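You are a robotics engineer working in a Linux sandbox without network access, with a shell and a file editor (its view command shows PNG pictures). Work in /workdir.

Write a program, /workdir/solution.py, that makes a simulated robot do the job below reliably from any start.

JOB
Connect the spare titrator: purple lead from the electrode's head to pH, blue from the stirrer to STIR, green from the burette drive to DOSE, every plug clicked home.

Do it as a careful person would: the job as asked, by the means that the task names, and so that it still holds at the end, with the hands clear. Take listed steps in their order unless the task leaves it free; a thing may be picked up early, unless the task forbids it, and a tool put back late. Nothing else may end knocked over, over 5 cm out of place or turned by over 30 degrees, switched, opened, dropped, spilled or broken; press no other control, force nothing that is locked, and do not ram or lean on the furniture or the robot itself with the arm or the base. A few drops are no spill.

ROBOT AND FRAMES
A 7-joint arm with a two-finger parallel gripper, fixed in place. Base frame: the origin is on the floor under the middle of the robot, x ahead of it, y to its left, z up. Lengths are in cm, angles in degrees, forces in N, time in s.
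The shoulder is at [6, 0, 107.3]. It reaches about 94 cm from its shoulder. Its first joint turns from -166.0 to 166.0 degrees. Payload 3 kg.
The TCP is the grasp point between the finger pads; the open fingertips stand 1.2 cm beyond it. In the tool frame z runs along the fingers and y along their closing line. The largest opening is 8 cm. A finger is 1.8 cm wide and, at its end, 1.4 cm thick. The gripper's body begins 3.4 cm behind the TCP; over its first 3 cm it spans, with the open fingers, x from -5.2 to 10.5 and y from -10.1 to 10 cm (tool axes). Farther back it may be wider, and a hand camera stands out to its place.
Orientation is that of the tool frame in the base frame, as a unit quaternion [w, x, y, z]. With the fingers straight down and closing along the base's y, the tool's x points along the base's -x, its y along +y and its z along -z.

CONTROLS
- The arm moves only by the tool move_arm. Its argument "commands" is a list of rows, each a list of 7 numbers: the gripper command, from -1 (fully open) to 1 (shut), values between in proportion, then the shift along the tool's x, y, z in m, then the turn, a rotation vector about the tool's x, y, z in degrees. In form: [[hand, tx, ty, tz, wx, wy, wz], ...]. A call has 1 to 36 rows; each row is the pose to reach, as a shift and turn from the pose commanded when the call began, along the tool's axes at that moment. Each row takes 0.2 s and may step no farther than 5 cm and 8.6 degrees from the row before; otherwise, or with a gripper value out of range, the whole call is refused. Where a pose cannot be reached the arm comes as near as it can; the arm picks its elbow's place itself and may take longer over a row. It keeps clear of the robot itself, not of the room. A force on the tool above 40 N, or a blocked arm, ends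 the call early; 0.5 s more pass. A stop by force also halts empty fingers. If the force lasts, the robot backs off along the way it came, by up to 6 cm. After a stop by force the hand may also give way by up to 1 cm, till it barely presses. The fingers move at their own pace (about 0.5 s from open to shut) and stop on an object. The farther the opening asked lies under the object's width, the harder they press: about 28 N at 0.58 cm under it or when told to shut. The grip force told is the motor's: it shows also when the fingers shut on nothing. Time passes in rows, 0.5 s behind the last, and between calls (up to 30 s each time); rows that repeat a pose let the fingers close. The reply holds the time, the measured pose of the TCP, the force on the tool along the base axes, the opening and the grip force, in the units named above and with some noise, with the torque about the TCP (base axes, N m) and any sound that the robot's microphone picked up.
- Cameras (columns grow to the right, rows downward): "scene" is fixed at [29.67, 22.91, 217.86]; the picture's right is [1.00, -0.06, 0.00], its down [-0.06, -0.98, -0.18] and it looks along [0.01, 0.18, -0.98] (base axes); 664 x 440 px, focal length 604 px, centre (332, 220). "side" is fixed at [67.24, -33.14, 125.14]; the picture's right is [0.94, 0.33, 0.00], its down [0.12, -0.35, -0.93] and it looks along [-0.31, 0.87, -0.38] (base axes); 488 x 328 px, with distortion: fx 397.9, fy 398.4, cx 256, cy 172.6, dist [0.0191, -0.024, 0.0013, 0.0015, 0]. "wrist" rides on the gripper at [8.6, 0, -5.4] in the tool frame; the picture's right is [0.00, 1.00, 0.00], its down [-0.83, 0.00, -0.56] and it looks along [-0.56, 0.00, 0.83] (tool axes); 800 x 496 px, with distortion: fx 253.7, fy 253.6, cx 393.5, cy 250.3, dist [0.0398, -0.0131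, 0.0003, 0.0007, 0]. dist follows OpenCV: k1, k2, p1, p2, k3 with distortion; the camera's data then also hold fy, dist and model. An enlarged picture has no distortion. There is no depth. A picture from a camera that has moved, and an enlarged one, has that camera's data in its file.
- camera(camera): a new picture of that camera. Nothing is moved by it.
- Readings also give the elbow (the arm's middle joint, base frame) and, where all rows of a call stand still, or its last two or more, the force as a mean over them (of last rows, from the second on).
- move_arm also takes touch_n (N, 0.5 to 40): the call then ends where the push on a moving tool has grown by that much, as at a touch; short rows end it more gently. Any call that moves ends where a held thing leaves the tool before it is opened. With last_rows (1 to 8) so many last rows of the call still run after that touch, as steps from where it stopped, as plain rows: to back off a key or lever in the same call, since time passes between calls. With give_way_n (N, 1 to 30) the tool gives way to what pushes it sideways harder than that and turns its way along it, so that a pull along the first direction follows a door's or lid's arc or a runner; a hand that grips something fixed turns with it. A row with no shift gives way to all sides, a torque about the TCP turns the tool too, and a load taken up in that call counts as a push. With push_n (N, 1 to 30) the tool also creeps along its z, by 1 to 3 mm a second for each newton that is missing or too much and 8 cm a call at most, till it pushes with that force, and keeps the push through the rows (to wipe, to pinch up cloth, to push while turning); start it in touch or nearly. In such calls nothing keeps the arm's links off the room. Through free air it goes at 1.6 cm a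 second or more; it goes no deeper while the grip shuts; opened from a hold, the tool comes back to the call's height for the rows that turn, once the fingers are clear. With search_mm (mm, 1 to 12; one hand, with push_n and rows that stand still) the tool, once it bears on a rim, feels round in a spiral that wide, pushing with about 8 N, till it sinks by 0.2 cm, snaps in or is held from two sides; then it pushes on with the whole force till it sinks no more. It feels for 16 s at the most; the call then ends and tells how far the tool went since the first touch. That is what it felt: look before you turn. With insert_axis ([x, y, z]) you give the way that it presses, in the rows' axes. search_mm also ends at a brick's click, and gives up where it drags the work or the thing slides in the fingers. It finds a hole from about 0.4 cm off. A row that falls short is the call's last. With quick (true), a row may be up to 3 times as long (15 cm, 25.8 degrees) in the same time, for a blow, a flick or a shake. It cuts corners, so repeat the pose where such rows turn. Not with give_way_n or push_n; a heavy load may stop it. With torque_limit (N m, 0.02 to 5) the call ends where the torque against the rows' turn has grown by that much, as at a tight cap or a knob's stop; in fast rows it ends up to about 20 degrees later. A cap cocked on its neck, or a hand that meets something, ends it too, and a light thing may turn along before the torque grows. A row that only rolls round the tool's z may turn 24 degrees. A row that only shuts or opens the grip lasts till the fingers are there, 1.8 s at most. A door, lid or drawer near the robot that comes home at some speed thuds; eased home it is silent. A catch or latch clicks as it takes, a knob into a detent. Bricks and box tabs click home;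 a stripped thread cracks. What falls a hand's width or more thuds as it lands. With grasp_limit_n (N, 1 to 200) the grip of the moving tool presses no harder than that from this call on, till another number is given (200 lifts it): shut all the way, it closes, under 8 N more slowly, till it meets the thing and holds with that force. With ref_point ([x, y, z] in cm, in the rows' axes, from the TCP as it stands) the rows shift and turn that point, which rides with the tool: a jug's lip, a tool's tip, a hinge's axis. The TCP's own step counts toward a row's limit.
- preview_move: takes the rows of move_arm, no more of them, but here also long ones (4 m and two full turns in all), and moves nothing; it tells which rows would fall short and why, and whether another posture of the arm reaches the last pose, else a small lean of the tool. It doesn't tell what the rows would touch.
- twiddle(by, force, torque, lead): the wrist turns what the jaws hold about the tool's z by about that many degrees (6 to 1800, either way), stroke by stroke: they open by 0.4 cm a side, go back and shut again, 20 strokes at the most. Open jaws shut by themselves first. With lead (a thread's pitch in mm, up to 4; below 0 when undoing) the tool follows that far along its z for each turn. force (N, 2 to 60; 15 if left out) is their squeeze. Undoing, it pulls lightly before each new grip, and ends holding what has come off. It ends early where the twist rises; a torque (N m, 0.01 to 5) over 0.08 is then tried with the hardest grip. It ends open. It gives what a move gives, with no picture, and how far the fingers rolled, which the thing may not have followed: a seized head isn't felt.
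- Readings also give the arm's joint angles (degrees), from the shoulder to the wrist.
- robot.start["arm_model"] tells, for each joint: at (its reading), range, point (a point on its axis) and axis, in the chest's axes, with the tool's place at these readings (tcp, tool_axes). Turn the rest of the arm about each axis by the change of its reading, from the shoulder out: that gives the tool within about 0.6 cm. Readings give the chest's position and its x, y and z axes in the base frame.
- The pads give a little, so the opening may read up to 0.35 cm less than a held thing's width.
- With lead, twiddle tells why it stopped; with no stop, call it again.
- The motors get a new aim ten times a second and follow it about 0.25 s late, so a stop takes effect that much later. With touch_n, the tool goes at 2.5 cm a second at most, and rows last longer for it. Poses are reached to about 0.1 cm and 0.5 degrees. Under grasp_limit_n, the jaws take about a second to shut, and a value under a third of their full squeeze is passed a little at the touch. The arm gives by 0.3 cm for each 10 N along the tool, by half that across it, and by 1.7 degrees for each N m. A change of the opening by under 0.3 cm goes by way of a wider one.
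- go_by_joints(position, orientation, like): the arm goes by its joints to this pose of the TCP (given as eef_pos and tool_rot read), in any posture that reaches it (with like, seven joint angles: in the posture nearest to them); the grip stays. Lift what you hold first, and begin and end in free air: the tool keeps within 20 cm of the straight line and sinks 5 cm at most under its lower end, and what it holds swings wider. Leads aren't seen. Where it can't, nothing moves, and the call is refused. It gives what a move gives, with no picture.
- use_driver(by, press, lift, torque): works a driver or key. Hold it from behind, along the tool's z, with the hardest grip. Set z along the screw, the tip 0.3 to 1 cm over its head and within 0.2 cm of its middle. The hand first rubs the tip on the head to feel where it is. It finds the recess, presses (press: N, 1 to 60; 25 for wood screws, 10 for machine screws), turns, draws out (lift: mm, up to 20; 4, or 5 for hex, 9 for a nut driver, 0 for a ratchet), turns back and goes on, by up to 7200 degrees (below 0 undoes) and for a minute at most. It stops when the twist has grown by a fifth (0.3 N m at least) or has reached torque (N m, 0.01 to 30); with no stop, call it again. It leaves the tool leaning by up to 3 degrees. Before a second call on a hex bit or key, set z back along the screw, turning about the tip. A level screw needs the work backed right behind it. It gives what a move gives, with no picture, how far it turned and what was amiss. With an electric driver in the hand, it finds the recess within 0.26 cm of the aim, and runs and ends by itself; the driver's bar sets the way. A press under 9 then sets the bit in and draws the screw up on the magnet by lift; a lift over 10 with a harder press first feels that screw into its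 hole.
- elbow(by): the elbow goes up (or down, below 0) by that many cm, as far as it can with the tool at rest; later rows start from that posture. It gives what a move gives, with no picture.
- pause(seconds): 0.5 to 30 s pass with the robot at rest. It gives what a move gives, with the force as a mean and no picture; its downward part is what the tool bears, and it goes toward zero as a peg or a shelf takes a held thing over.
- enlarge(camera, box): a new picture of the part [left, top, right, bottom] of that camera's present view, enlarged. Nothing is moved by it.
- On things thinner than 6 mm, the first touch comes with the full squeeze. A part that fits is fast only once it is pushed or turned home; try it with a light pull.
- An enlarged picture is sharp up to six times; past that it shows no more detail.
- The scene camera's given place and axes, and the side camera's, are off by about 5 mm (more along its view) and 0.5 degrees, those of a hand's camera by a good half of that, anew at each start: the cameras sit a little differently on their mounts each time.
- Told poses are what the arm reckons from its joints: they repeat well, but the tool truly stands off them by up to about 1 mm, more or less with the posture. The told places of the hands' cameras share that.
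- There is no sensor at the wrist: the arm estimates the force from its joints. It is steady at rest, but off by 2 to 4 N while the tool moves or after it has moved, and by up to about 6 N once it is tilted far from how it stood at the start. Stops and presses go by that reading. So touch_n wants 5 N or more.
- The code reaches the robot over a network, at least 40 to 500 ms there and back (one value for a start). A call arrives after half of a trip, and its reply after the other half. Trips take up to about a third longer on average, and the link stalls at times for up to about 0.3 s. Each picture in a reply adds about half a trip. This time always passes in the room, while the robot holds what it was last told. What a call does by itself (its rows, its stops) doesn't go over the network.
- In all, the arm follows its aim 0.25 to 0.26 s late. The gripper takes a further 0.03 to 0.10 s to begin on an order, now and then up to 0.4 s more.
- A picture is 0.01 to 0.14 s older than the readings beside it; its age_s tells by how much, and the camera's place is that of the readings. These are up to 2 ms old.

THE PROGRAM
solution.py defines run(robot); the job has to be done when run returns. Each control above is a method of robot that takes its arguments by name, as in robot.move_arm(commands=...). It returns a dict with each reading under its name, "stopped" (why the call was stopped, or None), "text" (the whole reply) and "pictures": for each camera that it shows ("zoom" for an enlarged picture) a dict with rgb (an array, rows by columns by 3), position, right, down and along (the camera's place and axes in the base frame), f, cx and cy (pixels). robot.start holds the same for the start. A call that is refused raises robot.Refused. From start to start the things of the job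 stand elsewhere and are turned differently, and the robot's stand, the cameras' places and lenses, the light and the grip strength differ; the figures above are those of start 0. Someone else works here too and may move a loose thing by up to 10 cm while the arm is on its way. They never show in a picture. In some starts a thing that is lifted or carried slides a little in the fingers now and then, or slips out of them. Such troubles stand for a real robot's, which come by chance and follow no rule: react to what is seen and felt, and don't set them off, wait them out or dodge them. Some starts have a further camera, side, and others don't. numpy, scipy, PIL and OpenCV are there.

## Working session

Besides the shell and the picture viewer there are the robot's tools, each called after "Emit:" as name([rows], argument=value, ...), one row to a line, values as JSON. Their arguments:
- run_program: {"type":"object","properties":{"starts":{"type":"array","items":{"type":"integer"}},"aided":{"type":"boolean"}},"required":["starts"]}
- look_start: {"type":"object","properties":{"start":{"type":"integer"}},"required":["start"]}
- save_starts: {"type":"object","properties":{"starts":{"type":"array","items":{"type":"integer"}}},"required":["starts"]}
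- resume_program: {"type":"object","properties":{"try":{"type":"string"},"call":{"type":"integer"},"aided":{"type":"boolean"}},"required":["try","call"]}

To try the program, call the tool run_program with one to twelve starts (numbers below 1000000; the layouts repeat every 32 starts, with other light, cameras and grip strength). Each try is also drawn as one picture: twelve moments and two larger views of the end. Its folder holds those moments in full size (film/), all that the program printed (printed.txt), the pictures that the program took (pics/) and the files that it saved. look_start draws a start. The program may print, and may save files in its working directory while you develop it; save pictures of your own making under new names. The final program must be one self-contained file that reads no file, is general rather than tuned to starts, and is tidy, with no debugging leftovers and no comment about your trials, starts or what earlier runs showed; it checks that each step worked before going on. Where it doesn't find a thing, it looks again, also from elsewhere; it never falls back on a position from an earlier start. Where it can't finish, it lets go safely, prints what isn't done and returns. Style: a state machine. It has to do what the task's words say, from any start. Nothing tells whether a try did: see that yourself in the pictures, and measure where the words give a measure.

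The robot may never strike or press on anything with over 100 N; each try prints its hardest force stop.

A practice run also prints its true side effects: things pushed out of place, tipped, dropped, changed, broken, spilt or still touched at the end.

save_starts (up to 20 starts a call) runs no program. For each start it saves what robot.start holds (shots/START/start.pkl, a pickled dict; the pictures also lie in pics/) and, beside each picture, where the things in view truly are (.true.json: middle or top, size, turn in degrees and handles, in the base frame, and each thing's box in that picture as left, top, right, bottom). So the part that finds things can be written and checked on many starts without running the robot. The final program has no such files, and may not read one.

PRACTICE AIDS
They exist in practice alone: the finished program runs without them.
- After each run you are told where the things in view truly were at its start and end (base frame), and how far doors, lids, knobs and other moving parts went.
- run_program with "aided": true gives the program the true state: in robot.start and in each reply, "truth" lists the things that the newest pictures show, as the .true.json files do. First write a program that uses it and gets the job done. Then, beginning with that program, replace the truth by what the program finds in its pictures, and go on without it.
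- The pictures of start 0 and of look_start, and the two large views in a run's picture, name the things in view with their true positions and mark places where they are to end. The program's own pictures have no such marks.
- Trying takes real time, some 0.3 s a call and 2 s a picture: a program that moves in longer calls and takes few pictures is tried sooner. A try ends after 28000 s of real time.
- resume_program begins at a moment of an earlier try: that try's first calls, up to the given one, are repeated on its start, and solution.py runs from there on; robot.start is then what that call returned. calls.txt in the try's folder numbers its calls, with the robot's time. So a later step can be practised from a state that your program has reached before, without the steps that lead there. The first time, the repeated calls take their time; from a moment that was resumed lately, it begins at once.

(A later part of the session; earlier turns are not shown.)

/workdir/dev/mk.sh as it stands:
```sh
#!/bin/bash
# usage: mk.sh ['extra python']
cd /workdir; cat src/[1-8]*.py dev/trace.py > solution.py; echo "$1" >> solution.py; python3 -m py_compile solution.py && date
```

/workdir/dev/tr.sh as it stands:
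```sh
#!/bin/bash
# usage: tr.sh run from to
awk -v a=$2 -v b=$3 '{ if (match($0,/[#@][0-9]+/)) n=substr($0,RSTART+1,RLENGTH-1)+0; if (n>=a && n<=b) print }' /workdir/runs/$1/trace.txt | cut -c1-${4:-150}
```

View /workdir/view/a.png

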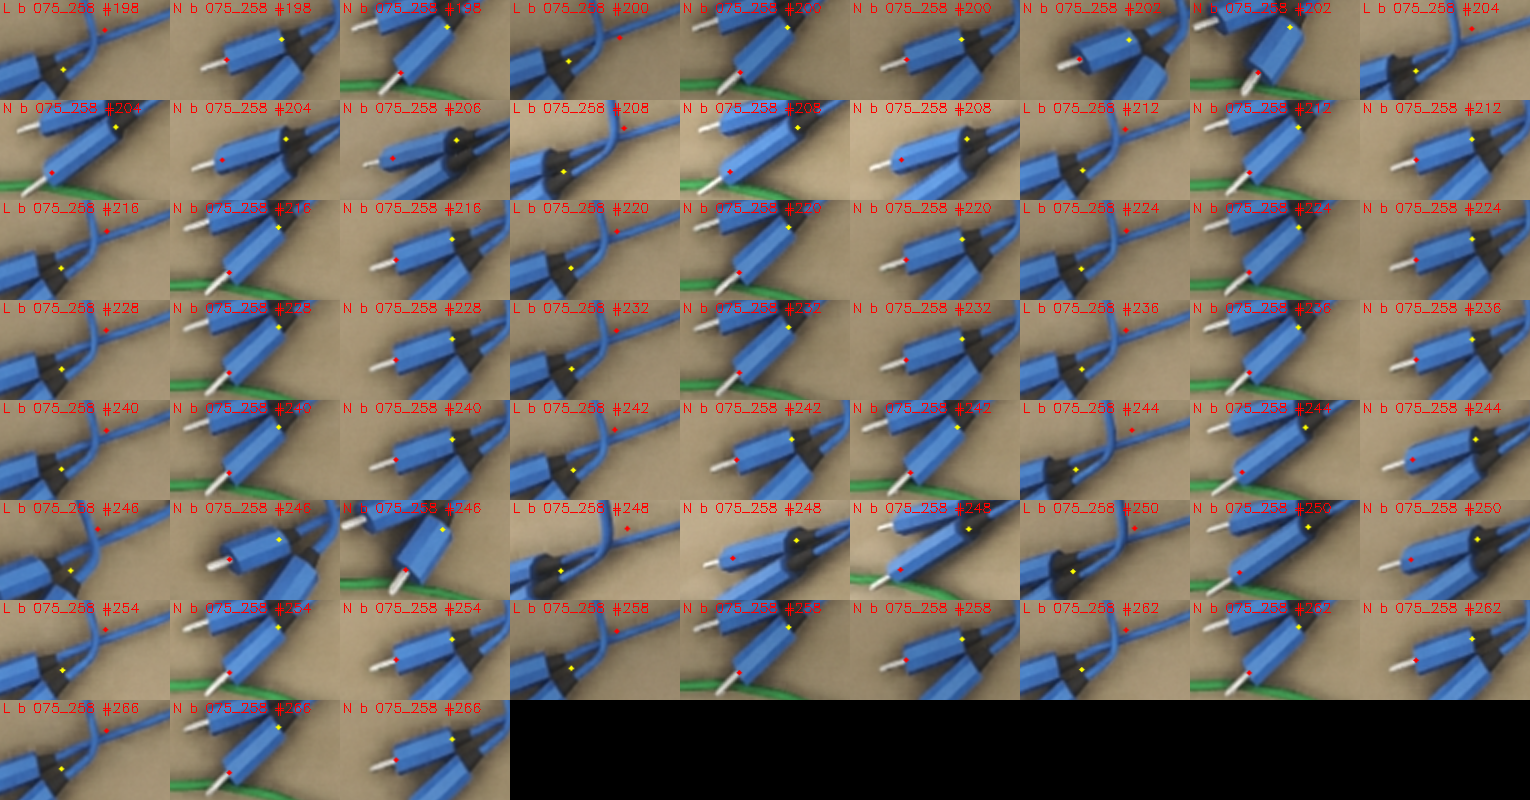

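```bash
cd /workdir; dev/mk.sh "RESUME=('075_start258',102); STOP=lambda j,n: all(s.plugged for s in j.bench.sockets[:4]) and n=='locate'"
```

```text
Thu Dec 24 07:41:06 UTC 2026
```

Emit:
resume_program(try="075_start258", call=102)

```text
start 258: the program ran to its end; ended at 227 s after 43 calls; force stops 0; side effects: none; picture: runs/076_start258/film.png
truly, at the start (base frame, cm): green lead middle [33.6, 40.7, 74.3]; green plug middle [17.8, 56.7, 74.6], turned 44.0 degrees; green plug middle [49.0, 24.4, 74.6], turned -136.0 degrees; blue lead middle [36.4, 50.7, 74.4]; blue plug middle [24.8, 70.0, 74.7], turned 36.0 degrees; blue plug middle [41.8, 29.3, 74.7], turned -180.0 degrees; purple lead middle [39.6, 45.3, 74.3]; purple plug middle [23.7, 64.0, 74.7], turned 40.0 degrees; purple plug middle [55.0, 26.3, 74.7], turned -141.0 degrees
truly, at the end (base frame, cm): green lead middle [32.6, 42.2, 74.3]; green plug middle [16.7, 57.9, 74.6], turned 44.0 degrees; green plug middle [49.0, 27.1, 74.6], turned -134.0 degrees; blue lead middle [33.3, 56.3, 77.0]; blue plug middle [44.5, 53.0, 79.0], turned -39.0 degrees; blue plug middle [28.6, 68.9, 79.0], turned 135.0 degrees; purple lead middle [34.1, 65.2, 85.0]; purple plug middle [33.4, 73.8, 94.5], turned -132.0 degrees; purple plug middle [40.8, 56.4, 79.0], turned -45.0 degrees; tin middle [73.4, 19.7, 74.8], turned -30.0 degrees; green case middle [67.4, 13.6, 74.8], turned -51.0 degrees
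truly, parts that move: mailer left inner wall turns from 90 (shut) to 0 (open) degrees: 0 at the start, 0 to 0 on the way, 0 at the end; mailer left wall top turns from 90 (shut) to 0 (open) degrees: 0 at the start, 0 to 0 on the way, 0 at the end; mailer left outer wall turns from 90 (shut) to 0 (open) degrees: 0 at the start, 0 to 0 on the way, 0 at the end; mailer left front ear turns from 90 (shut) to 0 (open) degrees: -0 at the start, -0 to -0 on the way, -0 at the end
| rrer@102 OK | STIR@122 OK | rive@145 cpu 3 MB 234 plugged [1, 1, 1, 1, 0, 0]
```

```bash
cd /workdir; dev/mk.sh "RESUME=('075_start258',196); STOP=lambda j,n: all(s.plugged for s in j.bench.sockets[:4]) and n=='locate'"
```

```text
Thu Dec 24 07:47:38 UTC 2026
```

Emit:
resume_program(try="075_start258", call=196)

```text
start 258: the program ran to its end; ended at 414 s after 58 calls; force stops 0; side effects: none; picture: runs/077_start258/film.png
truly, at the start (base frame, cm): green lead middle [33.6, 40.7, 74.3]; green plug middle [17.8, 56.7, 74.6], turned 44.0 degrees; green plug middle [49.0, 24.4, 74.6], turned -136.0 degrees; blue lead middle [36.4, 50.7, 74.4]; blue plug middle [24.8, 70.0, 74.7], turned 36.0 degrees; blue plug middle [41.8, 29.3, 74.7], turned -180.0 degrees; purple lead middle [39.6, 45.3, 74.3]; purple plug middle [23.7, 64.0, 74.7], turned 40.0 degrees; purple plug middle [55.0, 26.3, 74.7], turned -141.0 degrees
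truly, at the end (base frame, cm): green lead middle [31.9, 40.9, 74.3]; green plug middle [16.9, 57.2, 74.6], turned 32.0 degrees; green plug middle [49.4, 27.1, 74.6], turned -129.0 degrees; blue lead middle [32.7, 56.0, 78.5]; blue plug middle [28.6, 68.9, 79.0], turned 135.0 degrees; blue plug middle [44.5, 53.0, 79.0], turned -46.0 degrees; purple lead middle [34.1, 65.6, 85.0]; purple plug middle [33.4, 73.8, 94.5], turned -132.0 degrees; purple plug middle [40.8, 56.4, 79.0], turned -46.0 degrees; tin middle [73.4, 19.7, 74.8], turned -30.0 degrees; green case middle [67.4, 13.6, 74.8], turned -51.0 degrees
rakb@198 rakb@205 OK | STIR@231 OK | rive@254 cpu 6 MB 233 plugged [1, 1, 1, 1, 0, 0]
```

```bash
cd /workdir; cp -r src old/src_077; cat src/[1-8]*.py > /tmp/final.py; awk 'length>120{print FILENAME": "FNR": "length}' src/*.py; python3 -m pyflakes /tmp/final.py 2>&1 | head; python3 - <<'E'
import ast,re,collections
s=open('/tmp/final.py').read(); t=ast.parse(s)
names=set()
for n in ast.walk(t):
    if isinstance(n,(ast.FunctionDef,ast.ClassDef)): names.add(n.name)
    if isinstance(n,ast.Name) and isinstance(n.ctx,ast.Store): names.add(n.id)
    if isinstance(n,ast.Attribute) and isinstance(n.ctx,ast.Store): names.add(n.attr)
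    if isinstance(n,ast.arg): names.add(n.arg)
c=collections.Counter(re.findall(r'[A-Za-z_]\w*',s))
print([n for n in names if c[n]<2 and not n.startswith('__')])
E
dev/mk.sh
```

```text
python3.13: No module named pyflakes
[]
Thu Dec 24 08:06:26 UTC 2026
```

Emit:
run_program(starts=[264,265,266,267,268,269,270,271])

```text
start 264: the program ran to its end; ended at 307 s after 199 calls; force stops 0; side effects: none; picture: runs/078_start264/film.png
truly, at the start (base frame, cm): green lead middle [32.1, 23.1, 74.3]; green plug middle [17.3, 39.9, 74.6], turned 41.0 degrees; green plug middle [46.6, 5.9, 74.6], turned -139.0 degrees; blue lead middle [32.7, 42.2, 74.3]; blue plug middle [17.8, 59.3, 74.7], turned 41.0 degrees; blue plug middle [47.4, 24.9, 74.7], turned -139.0 degrees; purple lead middle [34.5, 29.3, 74.3]; purple plug middle [18.1, 47.4, 74.7], turned 41.0 degrees; purple plug middle [50.5, 10.8, 74.7], turned -139.0 degrees
truly, at the end (base frame, cm): green lead middle [41.3, 20.4, 76.4]; green plug middle [44.4, 31.6, 79.0], turned -45.0 degrees; green plug middle [56.8, 19.3, 79.0], turned -45.0 degrees; blue lead middle [28.1, 34.5, 76.5]; blue plug middle [25.1, 51.3, 79.0], turned -45.0 degrees; blue plug middle [41.0, 35.4, 79.0], turned -45.0 degrees; purple lead middle [29.8, 47.6, 85.6]; purple plug middle [29.9, 56.1, 94.5], turned -77.0 degrees; purple plug middle [37.3, 38.7, 79.0], turned -45.0 degrees; green case middle [63.9, -4.0, 74.8], turned -51.0 degrees; tin middle [69.9, 2.0, 74.8], turned -30.0 degrees
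truly, parts that move: mailer left inner wall turns from 90 (shut) to 0 (open) degrees: 0 at the start, 0 to 0 on the way, 0 at the end; mailer left wall top turns from 90 (shut) to 0 (open) degrees: 0 at the start, 0 to 0 on the way, 0 at the end; mailer left outer wall turns from 90 (shut) to 0 (open) degrees: 0 at the start, 0 to 0 on the way, 0 at the end; mailer left front ear turns from 90 (shut) to 0 (open) degrees: -0 at the start, -0 to -0 on the way, -0 at the end; mailer left back ear turns from 90 (shut) to 0 (open) degrees: 0 at the start, 0 to 0 on the way, 0 at the end
 | pH@15 OK | head@37 loc mea(#40 short;#41 short;JOINTS) gra lif car aim INS rel che | rrer@64 rakb@66 rakb@73 rakb@80 mvb@96 OK | STIR@121 OK | rive@144 OK | DOSE@165 OK END cpu 21 MB 426 plugged [1, 1, 1, 1, 1, 1]

start 265: the program ran to its end; ended at 331 s after 226 calls; force stops 0; side effects: none; picture: runs/078_start265/film.png
truly, at the start (base frame, cm): green lead middle [43.1, 52.3, 74.3]; green plug middle [26.5, 67.3, 74.6], turned 45.0 degrees; green plug middle [59.9, 37.4, 74.6], turned -133.0 degrees; blue lead middle [46.3, 42.3, 74.3]; blue plug middle [26.8, 54.0, 74.7], turned 54.0 degrees; blue plug middle [65.5, 30.1, 74.7], turned -123.0 degrees; purple lead middle [45.0, 41.8, 74.4]; purple plug middle [30.1, 61.0, 74.7], turned 44.0 degrees; purple plug middle [60.4, 22.9, 74.7], turned -133.0 degrees
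truly, at the end (base frame, cm): green lead middle [48.3, 34.7, 76.4]; green plug middle [51.4, 45.8, 79.0], turned -45.0 degrees; green plug middle [63.8, 33.4, 79.0], turned -45.0 degrees; blue lead middle [35.0, 48.7, 76.4]; blue plug middle [32.2, 65.4, 79.0], turned -45.0 degrees; blue plug middle [48.1, 49.5, 79.0], turned -45.0 degrees; purple lead middle [36.3, 62.2, 84.9]; purple plug middle [37.0, 70.2, 94.5], turned 55.0 degrees; purple plug middle [44.4, 52.9, 79.0], turned -45.0 degrees; green case middle [70.9, 10.1, 74.8], turned -51.0 degrees; tin middle [76.9, 16.1, 74.8], turned -30.0 degrees
truly, parts that move: mailer left inner wall turns from 90 (shut) to 0 (open) degrees: 0 at the start, 0 to 0 on the way, 0 at the end; mailer left wall top turns from 90 (shut) to 0 (open) degrees: 0 at the start, 0 to 0 on the way, 0 at the end; mailer left outer wall turns from 90 (shut) to 0 (open) degrees: 0 at the start, 0 to 0 on the way, 0 at the end; mailer left back ear turns from 90 (shut) to 0 (open) degrees: 0 at the start, 0 to 0 on the way, 0 at the end; mailer left front ear turns from 90 (shut) to 0 (open) degrees: -0 at the start, -0 to -0 on the way, -0 at the end
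 | pH@15 OK | head@37 mvp@48 OK | rrer@76 OK | STIR@96 mvb@107 OK | rive@133 rakg@135 mvg@151 OK | DOSE@177 mvg@188 OK END cpu 22 MB 426 plugged [1, 1, 1, 1, 1, 1]

start 266: the program ran to its end; ended at 296 s after 205 calls; force stops 0; side effects: none; picture: runs/078_start266/film.png
truly, at the start (base frame, cm): green lead middle [49.7, 4.0, 74.3]; green plug middle [47.7, 26.3, 74.6], turned 5.0 degrees; green plug middle [51.3, -18.4, 74.6], turned -175.0 degrees; blue lead middle [55.4, 18.9, 74.3]; blue plug middle [55.0, 41.6, 74.7], turned 0.0 degrees; blue plug middle [55.3, -3.8, 74.7], turned -180.0 degrees; purple lead middle [59.1, 7.4, 74.3]; purple plug middle [58.1, 31.8, 74.7], turned 2.0 degrees; purple plug middle [59.5, -17.1, 74.7], turned -178.0 degrees
truly, at the end (base frame, cm): green lead middle [53.6, 0.3, 76.3]; green plug middle [63.8, 6.0, 79.0], turned -90.0 degrees; green plug middle [63.7, -11.5, 79.0], turned -90.0 degrees; blue lead middle [54.2, 19.6, 76.4]; blue plug middle [64.0, 33.5, 79.0], turned -90.0 degrees; blue plug middle [64.0, 11.0, 79.0], turned -90.0 degrees; purple lead middle [65.8, 28.2, 85.7]; purple plug middle [70.9, 33.5, 94.5], turned -67.0 degrees; purple plug middle [63.8, 16.0, 79.0], turned -90.0 degrees; green case middle [52.3, -33.0, 74.8], turned -96.0 degrees; tin middle [60.8, -33.0, 74.8], turned -75.0 degrees
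truly, parts that move: mailer left inner wall turns from 90 (shut) to 0 (open) degrees: 0 at the start, 0 to 0 on the way, 0 at the end; mailer left wall top turns from 90 (shut) to 0 (open) degrees: 0 at the start, 0 to 0 on the way, 0 at the end; mailer left outer wall turns from 90 (shut) to 0 (open) degrees: 0 at the start, 0 to 0 on the way, 0 at the end; mailer left back ear turns from 90 (shut) to 0 (open) degrees: 0 at the start, 0 to 0 on the way, 0 at the end; mailer left front ear turns from 90 (shut) to 0 (open) degrees: -0 at the start, -0 to -0 on the way, -0 at the end
 | pH@15 rakp@17 OK | head@44 loc mea gra lif car aim ins(feel;snap) rel che | rrer@67 mvb@78 OK | STIR@104 OK | rive@125 OK | DOSE@146 OK ins che che che che che regp@181 ins rel che END cpu 22 MB 426 plugged [1, 1, 1, 1, 1, 1]

start 267: the program ran to its end; ended at 381 s after 225 calls; force stops 0; side effects: none; picture: runs/078_start267/film.png
truly, at the start (base frame, cm): green lead middle [44.3, 1.4, 74.3]; green plug middle [42.8, 23.8, 74.6], turned 3.0 degrees; green plug middle [45.3, -21.1, 74.6], turned -177.0 degrees; blue lead middle [55.0, 12.0, 74.3]; blue plug middle [61.0, 33.8, 74.7], turned -16.0 degrees; blue plug middle [48.5, -9.8, 74.7], turned 164.0 degrees; purple lead middle [55.8, -2.6, 74.3]; purple plug middle [57.3, 21.9, 74.7], turned -3.0 degrees; purple plug middle [53.9, -27.0, 74.7], turned 176.0 degrees; white flask middle [38.9, -43.8, 74.9], turned -82.0 degrees; green case middle [47.3, -43.0, 74.8], turned -96.0 degrees; tin middle [55.8, -43.0, 74.8], turned -75.0 degrees
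truly, at the end (base frame, cm): green lead middle [48.4, -10.0, 76.2]; green plug middle [58.7, -4.0, 79.0], turned -90.0 degrees; green plug middle [58.7, -21.5, 79.0], turned -91.0 degrees; blue lead middle [49.5, 8.9, 76.8]; blue plug middle [59.0, 23.5, 79.0], turned -89.0 degrees; blue plug middle [59.0, 1.0, 79.0], turned -90.0 degrees; purple lead middle [58.5, 17.2, 83.9]; purple plug middle [65.8, 23.5, 94.5], turned -12.0 degrees; purple plug middle [58.8, 6.0, 78.9], turned -90.0 degrees; green case middle [47.3, -43.0, 74.8], turned -96.0 degrees; tin middle [55.8, -43.0, 74.8], turned -75.0 degrees
truly, parts that move: mailer left inner wall turns from 90 (shut) to 0 (open) degrees: 0 at the start, 0 to 0 on the way, 0 at the end; mailer left wall top turns from 90 (shut) to 0 (open) degrees: 0 at the start, 0 to 0 on the way, 0 at the end; mailer left outer wall turns from 90 (shut) to 0 (open) degrees: 0 at the start, 0 to 0 on the way, 0 at the end; mailer left back ear turns from 90 (shut) to 0 (open) degrees: 0 at the start, 0 to 0 on the way, 0 at the end; mailer left front ear turns from 90 (shut) to 0 (open) degrees: -0 at the start, -0 to -0 on the way, -0 at the end
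 | pH@15 mvp@26 OK | head@52 mvp@63 OK | rrer@92 rakb@94(#98 touch) rakb@102 OK | STIR@129 OK | rive@149 OK | DOSE@170 OK ins che che che che regp@204 ins(#208 touch) rel che END cpu 26 MB 426 plugged [1, 1, 1, 1, 1, 1]

start 268: the program ran to its end; ended at 348 s after 201 calls; force stops 0; side effects: none; picture: runs/078_start268/film.png
truly, at the start (base frame, cm): green lead middle [43.5, 34.4, 74.3]; green plug middle [28.1, 50.7, 74.6], turned 43.0 degrees; green plug middle [58.5, 17.7, 74.6], turned -137.0 degrees; blue lead middle [39.6, 54.6, 74.3]; blue plug middle [20.7, 67.0, 74.7], turned 56.0 degrees; blue plug middle [58.4, 41.8, 74.7], turned -124.0 degrees; purple lead middle [45.8, 40.5, 74.3]; purple plug middle [29.9, 59.1, 74.7], turned 40.0 degrees; purple plug middle [61.3, 21.6, 74.7], turned -140.0 degrees; head thumb nut middle [8.0, 70.9, 74.8], turned -45.0 degrees; square titrant bottle middle [14.7, 76.2, 78.4], turned -45.0 degrees; head thumb nut middle [3.7, 75.2, 74.8], turned -45.0 degrees
truly, at the end (base frame, cm): green lead middle [48.3, 34.6, 76.4]; green plug middle [51.4, 45.8, 79.0], turned -45.0 degrees; green plug middle [63.8, 33.4, 79.0], turned -45.0 degrees; blue lead middle [35.1, 48.7, 76.4]; blue plug middle [32.2, 65.4, 79.0], turned -45.0 degrees; blue plug middle [48.1, 49.5, 79.0], turned -44.0 degrees; purple lead middle [37.0, 62.6, 85.7]; purple plug middle [37.0, 70.2, 94.5], turned -5.0 degrees; purple plug middle [44.4, 52.9, 79.0], turned -45.0 degrees; green case middle [70.9, 10.1, 74.8], turned -51.0 degrees; tin middle [76.9, 16.1, 74.8], turned -30.0 degrees
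truly, parts that move: mailer left inner wall turns from 90 (shut) to 0 (open) degrees: 0 at the start, 0 to 0 on the way, 0 at the end; mailer left wall top turns from 90 (shut) to 0 (open) degrees: 0 at the start, 0 to 0 on the way, 0 at the end; mailer left outer wall turns from 90 (shut) to 0 (open) degrees: 0 at the start, 0 to 0 on the way, 0 at the end; mailer left back ear turns from 90 (shut) to 0 (open) degrees: 0 at the start, 0 to 0 on the way, 0 at the end; mailer left front ear turns from 90 (shut) to 0 (open) degrees: -0 at the start, -0 to -0 on the way, -0 at the end
 | pH@15 OK | head@37 loc mea gra fum OK | rrer@73 mvb@83 OK | STIR@109 rakb@111 rakb@118 OK | rive@146 OK | DOSE@167 OK END cpu 19 MB 426 plugged [1, 1, 1, 1, 1, 1]

start 269: the program ran to its end; ended at 272 s after 197 calls; force stops 0; side effects: none; picture: runs/078_start269/film.png
truly, at the start (base frame, cm): green lead middle [39.9, 38.3, 74.3]; green plug middle [22.8, 52.8, 74.6], turned 49.0 degrees; green plug middle [56.9, 23.6, 74.6], turned -131.0 degrees; blue lead middle [31.9, 48.0, 74.3]; blue plug middle [13.3, 61.0, 74.7], turned 54.0 degrees; blue plug middle [50.1, 34.4, 74.7], turned -126.0 degrees; purple lead middle [38.5, 53.3, 74.3]; purple plug middle [19.1, 68.2, 74.7], turned 52.0 degrees; purple plug middle [57.5, 37.9, 74.7], turned -128.0 degrees
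truly, at the end (base frame, cm): green lead middle [48.3, 34.6, 76.4]; green plug middle [51.4, 45.8, 79.0], turned -45.0 degrees; green plug middle [63.8, 33.4, 79.0], turned -45.0 degrees; blue lead middle [35.3, 48.5, 76.6]; blue plug middle [32.2, 65.4, 79.0], turned -44.0 degrees; blue plug middle [48.1, 49.5, 79.0], turned -45.0 degrees; purple lead middle [37.4, 60.9, 86.6]; purple plug middle [37.0, 70.2, 94.5], turned -166.0 degrees; purple plug middle [44.4, 52.9, 79.0], turned -45.0 degrees; green case middle [70.9, 10.1, 74.8], turned -51.0 degrees; tin middle [76.9, 16.1, 74.8], turned -30.0 degrees
truly, parts that move: mailer left inner wall turns from 90 (shut) to 0 (open) degrees: 0 at the start, 0 to 0 on the way, 0 at the end; mailer left wall top turns from 90 (shut) to 0 (open) degrees: 0 at the start, 0 to 0 on the way, 0 at the end; mailer left outer wall turns from 90 (shut) to 0 (open) degrees: 0 at the start, 0 to 0 on the way, 0 at the end; mailer left front ear turns from 90 (shut) to 0 (open) degrees: -0 at the start, -0 to -0 on the way, -0 at the end; mailer left back ear turns from 90 (shut) to 0 (open) degrees: 0 at the start, 0 to 0 on the way, 0 at the end
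 | pH@15 mvb@25 rakp@32 mvp@48 OK | head@74 loc mea(#77 short;JOINTS) gra lif car aim INS rel che | rrer@100 OK | STIR@121 OK | rive@143 OK | DOSE@163 OK END cpu 20 MB 426 plugged [1, 1, 1, 1, 1, 1]

start 270: the program ran to its end; ended at 272 s after 190 calls; force stops 0; side effects: none; picture: runs/078_start270/film.png
truly, at the start (base frame, cm): green lead middle [44.5, 5.9, 74.3]; green plug middle [42.3, 27.8, 74.6], turned 16.0 degrees; green plug middle [42.7, -16.5, 74.6], turned 174.0 degrees; blue lead middle [48.5, 22.0, 74.4]; blue plug middle [48.9, 44.4, 74.7], turned 9.0 degrees; blue plug middle [46.5, -0.5, 74.7], turned -178.0 degrees; purple lead middle [51.7, 13.8, 74.3]; purple plug middle [46.1, 37.6, 74.7], turned 15.0 degrees; purple plug middle [56.3, -10.2, 74.7], turned -168.0 degrees
truly, at the end (base frame, cm): green lead middle [47.4, -2.9, 76.5]; green plug middle [58.7, 6.0, 79.0], turned -90.0 degrees; green plug middle [58.7, -11.5, 79.0], turned -90.0 degrees; blue lead middle [49.6, 21.2, 78.4]; blue plug middle [59.0, 33.5, 79.0], turned 89.0 degrees; blue plug middle [59.0, 11.0, 79.0], turned 91.0 degrees; purple lead middle [57.0, 26.2, 85.9]; purple plug middle [65.8, 33.5, 94.5], turned -137.0 degrees; purple plug middle [58.8, 16.0, 79.0], turned -90.0 degrees; green case middle [47.3, -33.0, 74.8], turned -96.0 degrees; tin middle [55.8, -33.0, 74.8], turned -75.0 degrees
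truly, parts that move: mailer left inner wall turns from 90 (shut) to 0 (open) degrees: 0 at the start, 0 to 0 on the way, 0 at the end; mailer left wall top turns from 90 (shut) to 0 (open) degrees: 0 at the start, 0 to 0 on the way, 0 at the end; mailer left outer wall turns from 90 (shut) to 0 (open) degrees: 0 at the start, 0 to 0 on the way, 0 at the end; mailer left front ear turns from 90 (shut) to 0 (open) degrees: -0 at the start, -0 to -0 on the way, -0 at the end; mailer left back ear turns from 90 (shut) to 0 (open) degrees: 0 at the start, 0 to 0 on the way, 0 at the end
 | pH@15 mvp@26 OK | head@53 OK(#74 short;JOINTS) | rrer@78 mvb@88 OK | STIR@114 OK | rive@136 OK | DOSE@157 OK END cpu 19 MB 426 plugged [1, 1, 1, 1, 1, 1]

start 271: the program ran to its end; ended at 303 s after 195 calls; force stops 0; side effects: none; picture: runs/078_start271/film.png
truly, at the start (base frame, cm): green lead middle [29.6, 30.7, 74.3]; green plug middle [14.1, 47.0, 74.6], turned 43.0 degrees; green plug middle [44.8, 14.2, 74.6], turned -137.0 degrees; blue lead middle [28.4, 40.6, 74.3]; blue plug middle [11.3, 55.5, 74.7], turned 48.0 degrees; blue plug middle [45.2, 25.4, 74.7], turned -132.0 degrees; purple lead middle [42.4, 36.5, 74.3]; purple plug middle [26.0, 54.7, 74.7], turned 41.0 degrees; purple plug middle [58.3, 17.9, 74.7], turned -139.0 degrees
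truly, at the end (base frame, cm): green lead middle [41.3, 27.5, 76.3]; green plug middle [44.4, 38.7, 79.0], turned -45.0 degrees; green plug middle [56.8, 26.3, 79.0], turned -45.0 degrees; blue lead middle [28.1, 41.6, 76.4]; blue plug middle [25.1, 58.3, 79.0], turned -45.0 degrees; blue plug middle [41.0, 42.4, 79.0], turned -45.0 degrees; purple lead middle [32.4, 51.7, 85.0]; purple plug middle [29.9, 63.2, 94.5], turned 72.0 degrees; purple plug middle [37.3, 45.8, 79.0], turned -45.0 degrees; green case middle [63.9, 3.0, 74.8], turned -51.0 degrees; tin middle [69.9, 9.1, 74.8], turned -30.0 degrees
truly, parts that move: mailer left inner wall turns from 90 (shut) to 0 (open) degrees: 0 at the start, 0 to 0 on the way, 0 at the end; mailer left wall top turns from 90 (shut) to 0 (open) degrees: 0 at the start, 0 to 0 on the way, 0 at the end; mailer left outer wall turns from 90 (shut) to 0 (open) degrees: 0 at the start, 0 to 0 on the way, 0 at the end; mailer left front ear turns from 90 (shut) to 0 (open) degrees: -0 at the start, -0 to -0 on the way, -0 at the end; mailer left back ear turns from 90 (shut) to 0 (open) degrees: 0 at the start, 0 to 0 on the way, 0 at the end
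 | pH@15 mvg@25 rakp@32 OK | head@58 mvp@70 OK | rrer@98 OK | STIR@119 OK | rive@140 OK | DOSE@161 OK END cpu 20 MB 426 plugged [1, 1, 1, 1, 1, 1]
```

```bash
cd /workdir; dev/tr.sh 078_start266 30 44 130 | grep -v "^   #3[0-2]"; echo ...; dev/tr.sh 078_start266 172 192 130; echo; dev/tr.sh 078_start267 46 52 130; echo ...; dev/tr.sh 078_start267 195 216 130
```

```text
lift @32 pH 
   #33 t44 move 2 u-27.40 v9.50 z3.54 h-61 F [0, 0, -1] w 1.29 [34, 42, -41, 140, 8, -8, 56]   
carry @33 pH 
   #34 t48 move 14 u5.03 v4.87 z10.15 h-0 F [0, -1, -1] w 1.29 [47, 28, -30, 139, -9, -12, 32]   
aim @34 pH 
     fit_held_plug [0.23, -0.05, -0.03] [-0.0, -0.0, -0.9]
     refit_socket [-0.02, 0.01, 0.03] [0.0, 0.0, 0.0]
   #37 t50 move 4 u5.04 v4.11 z5.99 h1 F [0, -2, -1] w 1.29 [42, 35, -25, 136, -9, -16, 33]   
insert @37 pH 
   #38 t52 move 3 u5.02 v3.41 z5.97 h1 F [-1, -3, 0] w 1.29 [40, 35, -24, 134, -10, -15, 33]   
   #39 t55 move 12 u4.99 v2.55 z5.94 h1 F [-16, -2, 1] w 1.27 [39, 35, -23, 133, -10, -14, 32] snap  
   #40 t55 move 1 u4.99 v2.55 z5.92 h1 F [-3, 0, -1] w 1.27 [39, 36, -23, 133, -10, -14, 32]   
release @40 pH 
   #41 t57 move 2 u4.99 v2.56 z5.91 h1 F [0, -2, -3] w 2.79 [39, 36, -23, 133, -10, -14, 32]   
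   #42 t58 move 2 u4.93 v3.02 z11.43 h1 F [1, -2, -2] w 2.79 [42, 26, -27, 136, -10, -8, 30]   
choose @42 pH 
check @42 pH 
   #43 t61 move 7 u-4.07 v3.92 z26.87 h0 F [0, -1, 1] w 2.79 [42, 7, -36, 121, 5, 53, 3]   
     refit_socket [0.02, 0.03, 0.01] [0.0, 0.0, 0.0]
     fit_seated_plug purple [0.01, -0.01, 0.01] [-2.8, 1.0, 0.4]
choose @44 pH 
locate @44 the electrode's head 
...
   #172 t248 move 2 u-9.04 v4.00 z26.98 h-0 F [-2, -3, 1] w 3.21 [70, 14, -70, 122, 16, 55, -9]   
     refit_socket [0.0, 0.03, -0.07] [0.0, 0.0, 0.0]
     fit_seated_plug blue [-0.01, -0.01, 0.0] [-19.8, 0.2, 0.2]
choose @173 STIR 
check @173 STIR 
   #174 t249 move 2 u-4.06 v3.92 z27.05 h0 F [-1, -2, 0] w 3.21 [73, 14, -68, 121, 16, 54, -4]   
     refit_socket [-0.01, 0.04, -0.01] [0.0, 0.0, 0.0]
     fit_seated_plug purple [0.0, -0.01, 0.02] [-3.1, 1.1, 0.4]
choose @175 pH 
check @175 pH 
   #176 t252 move 6 u22.63 v10.06 z27.08 h0 F [-1, -1, 0] w 3.21 [88, 21, -59, 112, 21, 59, 20]   
     refit_socket [0.05, 0.03, -0.03] [0.0, 0.0, 0.0]
     fit_seated_plug purple [-0.08, 0.01, 0.0] [21.5, 0.7, -1.2]
   #178 t253 move 2 u24.39 v10.00 z26.99 h0 F [-1, -2, 0] w 3.21 [87, 23, -57, 109, 23, 60, 20]   
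     refit_socket [0.02, 0.03, -0.03] [0.0, 0.0, 0.0]
     fit_seated_plug purple [-0.09, 0.0, 0.01] [23.1, 0.0, -0.7]
   #180 t254 move 2 u20.49 v10.05 z27.09 h-0 F [0, 0, 1] w 3.21 [90, 19, -61, 115, 20, 57, 19]   
     refit_socket [0.03, 0.07, 0.01] [0.0, 0.0, 0.0]
     fit_seated_plug purple [-0.08, 0.01, 0.0] [19.7, 0.3, -1.3]
regrip @181 the electrode's head 
   #182 t260 move 21 u22.30 v2.03 z22.86 h158 F [0, -2, -2] w 2.81 [89, 34, -59, 118, -58, 21, -62]   
   #183 t261 move 3 u22.51 v0.95 z22.26 h180 F [-1, -2, -2] w 2.81 [98, 75, -88, 118, -61, -25, -47]   
   #184 t264 move 10 u22.45 v-4.55 z21.77 h180 F [0, -2, 0] w 2.81 [88, 72, -83, 107, -62, -21, -48]   
   #185 t265 move 2 u22.45 v-4.60 z21.80 h180 F [1, -2, 1] w 1.26 [88, 72, -83, 107, -63, -21, -48]   
insert @185 the electrode's head 
   #186 t268 move 8 u22.46 v-4.56 z21.76 h180 F [-2, -2, 18] w 1.26 [88, 74, -84, 107, -61, -22, -48]   
   #187 t268 move 1 u22.47 v-4.58 z21.77 h180 F [-1, -2, 1] w 1.26 [88, 72, -83, 107, -63, -21, -48]   
release @187 the electrode's head 
   #188 t270 move 2 u22.48 v-4.56 z21.67 h180 F [-1, -2, -2] w 2.76 [88, 72, -83, 107, -63, -21, -48]   
   #189 t271 move 2 u22.41 v0.96 z22.24 h180 F [1, -3, -1] w 2.76 [98, 75, -88, 118, -60, -24, -48]   
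choose @189 the electrode's head 
check @189 the electrode's head 
   #190 t276 move 22 u22.52 v8.82 z26.58 h22 F [1, -1, 1] w 2.76 [82, 29, -55, 102, 20, 70, -1]   
   #191 t277 move 3 u22.50 v10.10 z27.01 h0 F [1, -2, 1] w 2.76 [90, 22, -61, 112, 23, 59, 18]   
     refit_socket [0.04, -0.01, -0.05] [0.0, 0.0, 0.0]
     fit_seated_plug purple [-0.07, 0.01, -0.0] [-22.5, 1.0, 0.3]
choose @192 the electrode's head 
inspect @192 the electrode's head 
choose @192 the electrode's head 
check @192 the electrode's head 

   #46 t81 move 4 u5.03 v3.41 z5.88 h0 F [-5, -3, 1] w 1.29 [46, 39, -46, 143, -40, -31, 56]   
   #47 t85 move 13 u5.00 v2.60 z5.88 h0 F [-22, -2, 5] w 1.29 [44, 38, -44, 142, -42, -29, 56] snap  
   #48 t86 move 1 u5.00 v2.61 z5.86 h0 F [-6, -3, 1] w 1.29 [44, 38, -44, 142, -41, -30, 56]   
release @48 pH 
   #49 t87 move 2 u5.03 v2.55 z5.88 h0 F [-3, -2, 2] w 2.8 [44, 38, -44, 142, -41, -30, 56]   
   #50 t88 move 2 u5.04 v3.06 z11.32 h0 F [-2, -2, 2] w 2.8 [45, 25, -46, 146, -46, -21, 54]   
choose @50 pH 
check @50 pH 
   #51 t90 move 7 u-3.98 v3.99 z27.03 h-0 F [-1, 0, 2] w 2.8 [31, -4, -34, 132, -3, 51, -1]   
     refit_socket [-0.02, -0.0, 0.03] [0.0, 0.0, 0.0]
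     fit_seated_plug purple [0.01, -0.01, 0.01] [-4.5, 0.8, 0.1]
choose @52 pH 
locate @52 the electrode's head 
...
   #195 t338 move 4 u-13.97 v3.95 z27.01 h-0 F [-1, -1, 4] w 3.22 [73, 32, -94, 127, 37, 61, -41]   
     refit_socket [0.03, -0.03, 0.02] [0.0, 0.0, 0.0]
     fit_seated_plug green [-0.09, 0.02, -0.01] [2.7, 0.1, 0.2]
choose @196 DOSE 
check @196 DOSE 
   #197 t339 move 2 u-9.06 v4.03 z27.05 h0 F [0, 2, 2] w 3.22 [81, 34, -96, 128, 38, 62, -37]   
     refit_socket [0.05, 0.02, 0.01] [0.0, 0.0, 0.0]
     fit_seated_plug blue [0.01, -0.01, 0.0] [-6.9, 0.3, 0.2]
choose @198 STIR 
check @198 STIR 
   #199 t341 move 2 u-4.01 v3.97 z26.96 h0 F [0, -1, 2] w 3.22 [88, 35, -97, 129, 40, 63, -32]   
     refit_socket [0.06, -0.03, 0.07] [0.0, 0.0, 0.0]
     fit_seated_plug purple [-0.2, 0.02, 0.02] [-2.2, 0.6, -3.1]
   #201 t344 move 4 u11.94 v3.88 z27.04 h-0 F [-2, 2, 2] w 3.22 [100, 41, -95, 126, 46, 67, -18]   
     refit_socket [0.0, 0.0, 0.07] [0.0, 0.0, 0.0]
     fit_seated_plug purple [-0.18, 0.03, 0.0] [-6.3, -0.4, -4.1]
   #203 t347 move 2 u5.09 v3.97 z27.01 h-0 F [-1, 1, 3] w 3.22 [97, 39, -97, 128, 43, 65, -24]   
     refit_socket [0.0, -0.0, 0.06] [0.0, 0.0, 0.0]
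     fit_seated_plug purple [-0.19, 0.04, 0.01] [-9.0, 0.2, -3.7]
regrip @204 pH 
   #205 t350 move 7 u5.04 v3.45 z11.32 h0 F [-2, -1, 2] w 2.8 [83, 43, -64, 138, 115, 22, -75]   
   #206 t353 move 10 u5.04 v2.86 z5.89 h0 F [-2, -1, 3] w 2.8 [78, 52, -58, 134, 125, 26, -79]   
   #207 t354 move 2 u5.03 v2.87 z5.91 h0 F [-2, -3, 3] w 1.29 [78, 52, -58, 134, 125, 26, -79]   
insert @207 pH 
   #208 t357 move 9 u5.02 v2.72 z5.93 h0 F [-2, -1, 2] w 1.29 [78, 52, -58, 133, 124, 26, -79]  stopped in row 9: the force on the
release @208 pH 
   #209 t358 move 2 u5.01 v2.60 z5.93 h0 F [0, -2, 3] w 2.76 [78, 52, -58, 133, 124, 26, -79]   
   #210 t360 move 2 u5.00 v3.24 z11.40 h0 F [-1, -3, 2] w 2.76 [82, 42, -64, 137, 113, 21, -75]   
choose @210 pH 
check @210 pH 
   #211 t362 move 7 u-3.93 v4.02 z26.96 h-0 F [-1, -1, 1] w 2.76 [89, 33, -98, 130, 38, 61, -31]   
     refit_socket [-0.0, -0.01, 0.06] [0.0, 0.0, 0.0]
     fit_seated_plug purple [-0.03, -0.01, 0.01] [38.7, 0.8, 0.3]
choose @212 pH 
inspect @212 pH 
choose @212 pH 
check @212 pH 
   #213 t365 move 6 u-31.64 v4.04 z27.01 h0 F [0, 1, 3] w 2.76 [34, 30, -74, 112, 33, 63, -54]   
     refit_socket [-0.01, -0.02, 0.0] [0.0, 0.0, 0.0]
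     fit_seated_plug green [-0.09, 0.01, -0.02] [1.1, 0.0, 0.2]
choose @214 the burette drive 
check @214 the burette drive 
   #215 t367 move 4 u-13.92 v3.97 z26.97 h-0 F [-1, 1, 2] w 2.76 [74, 28, -93, 127, 33, 59, -38]   
     refit_socket [0.01, -0.05, 0.01] [0.0, 0.0, 0.0]
     fit_seated_plug green [-0.09, 0.02, -0.0] [2.7, -0.3, 0.0]
choose @216 DOSE 
check @216 DOSE 
```

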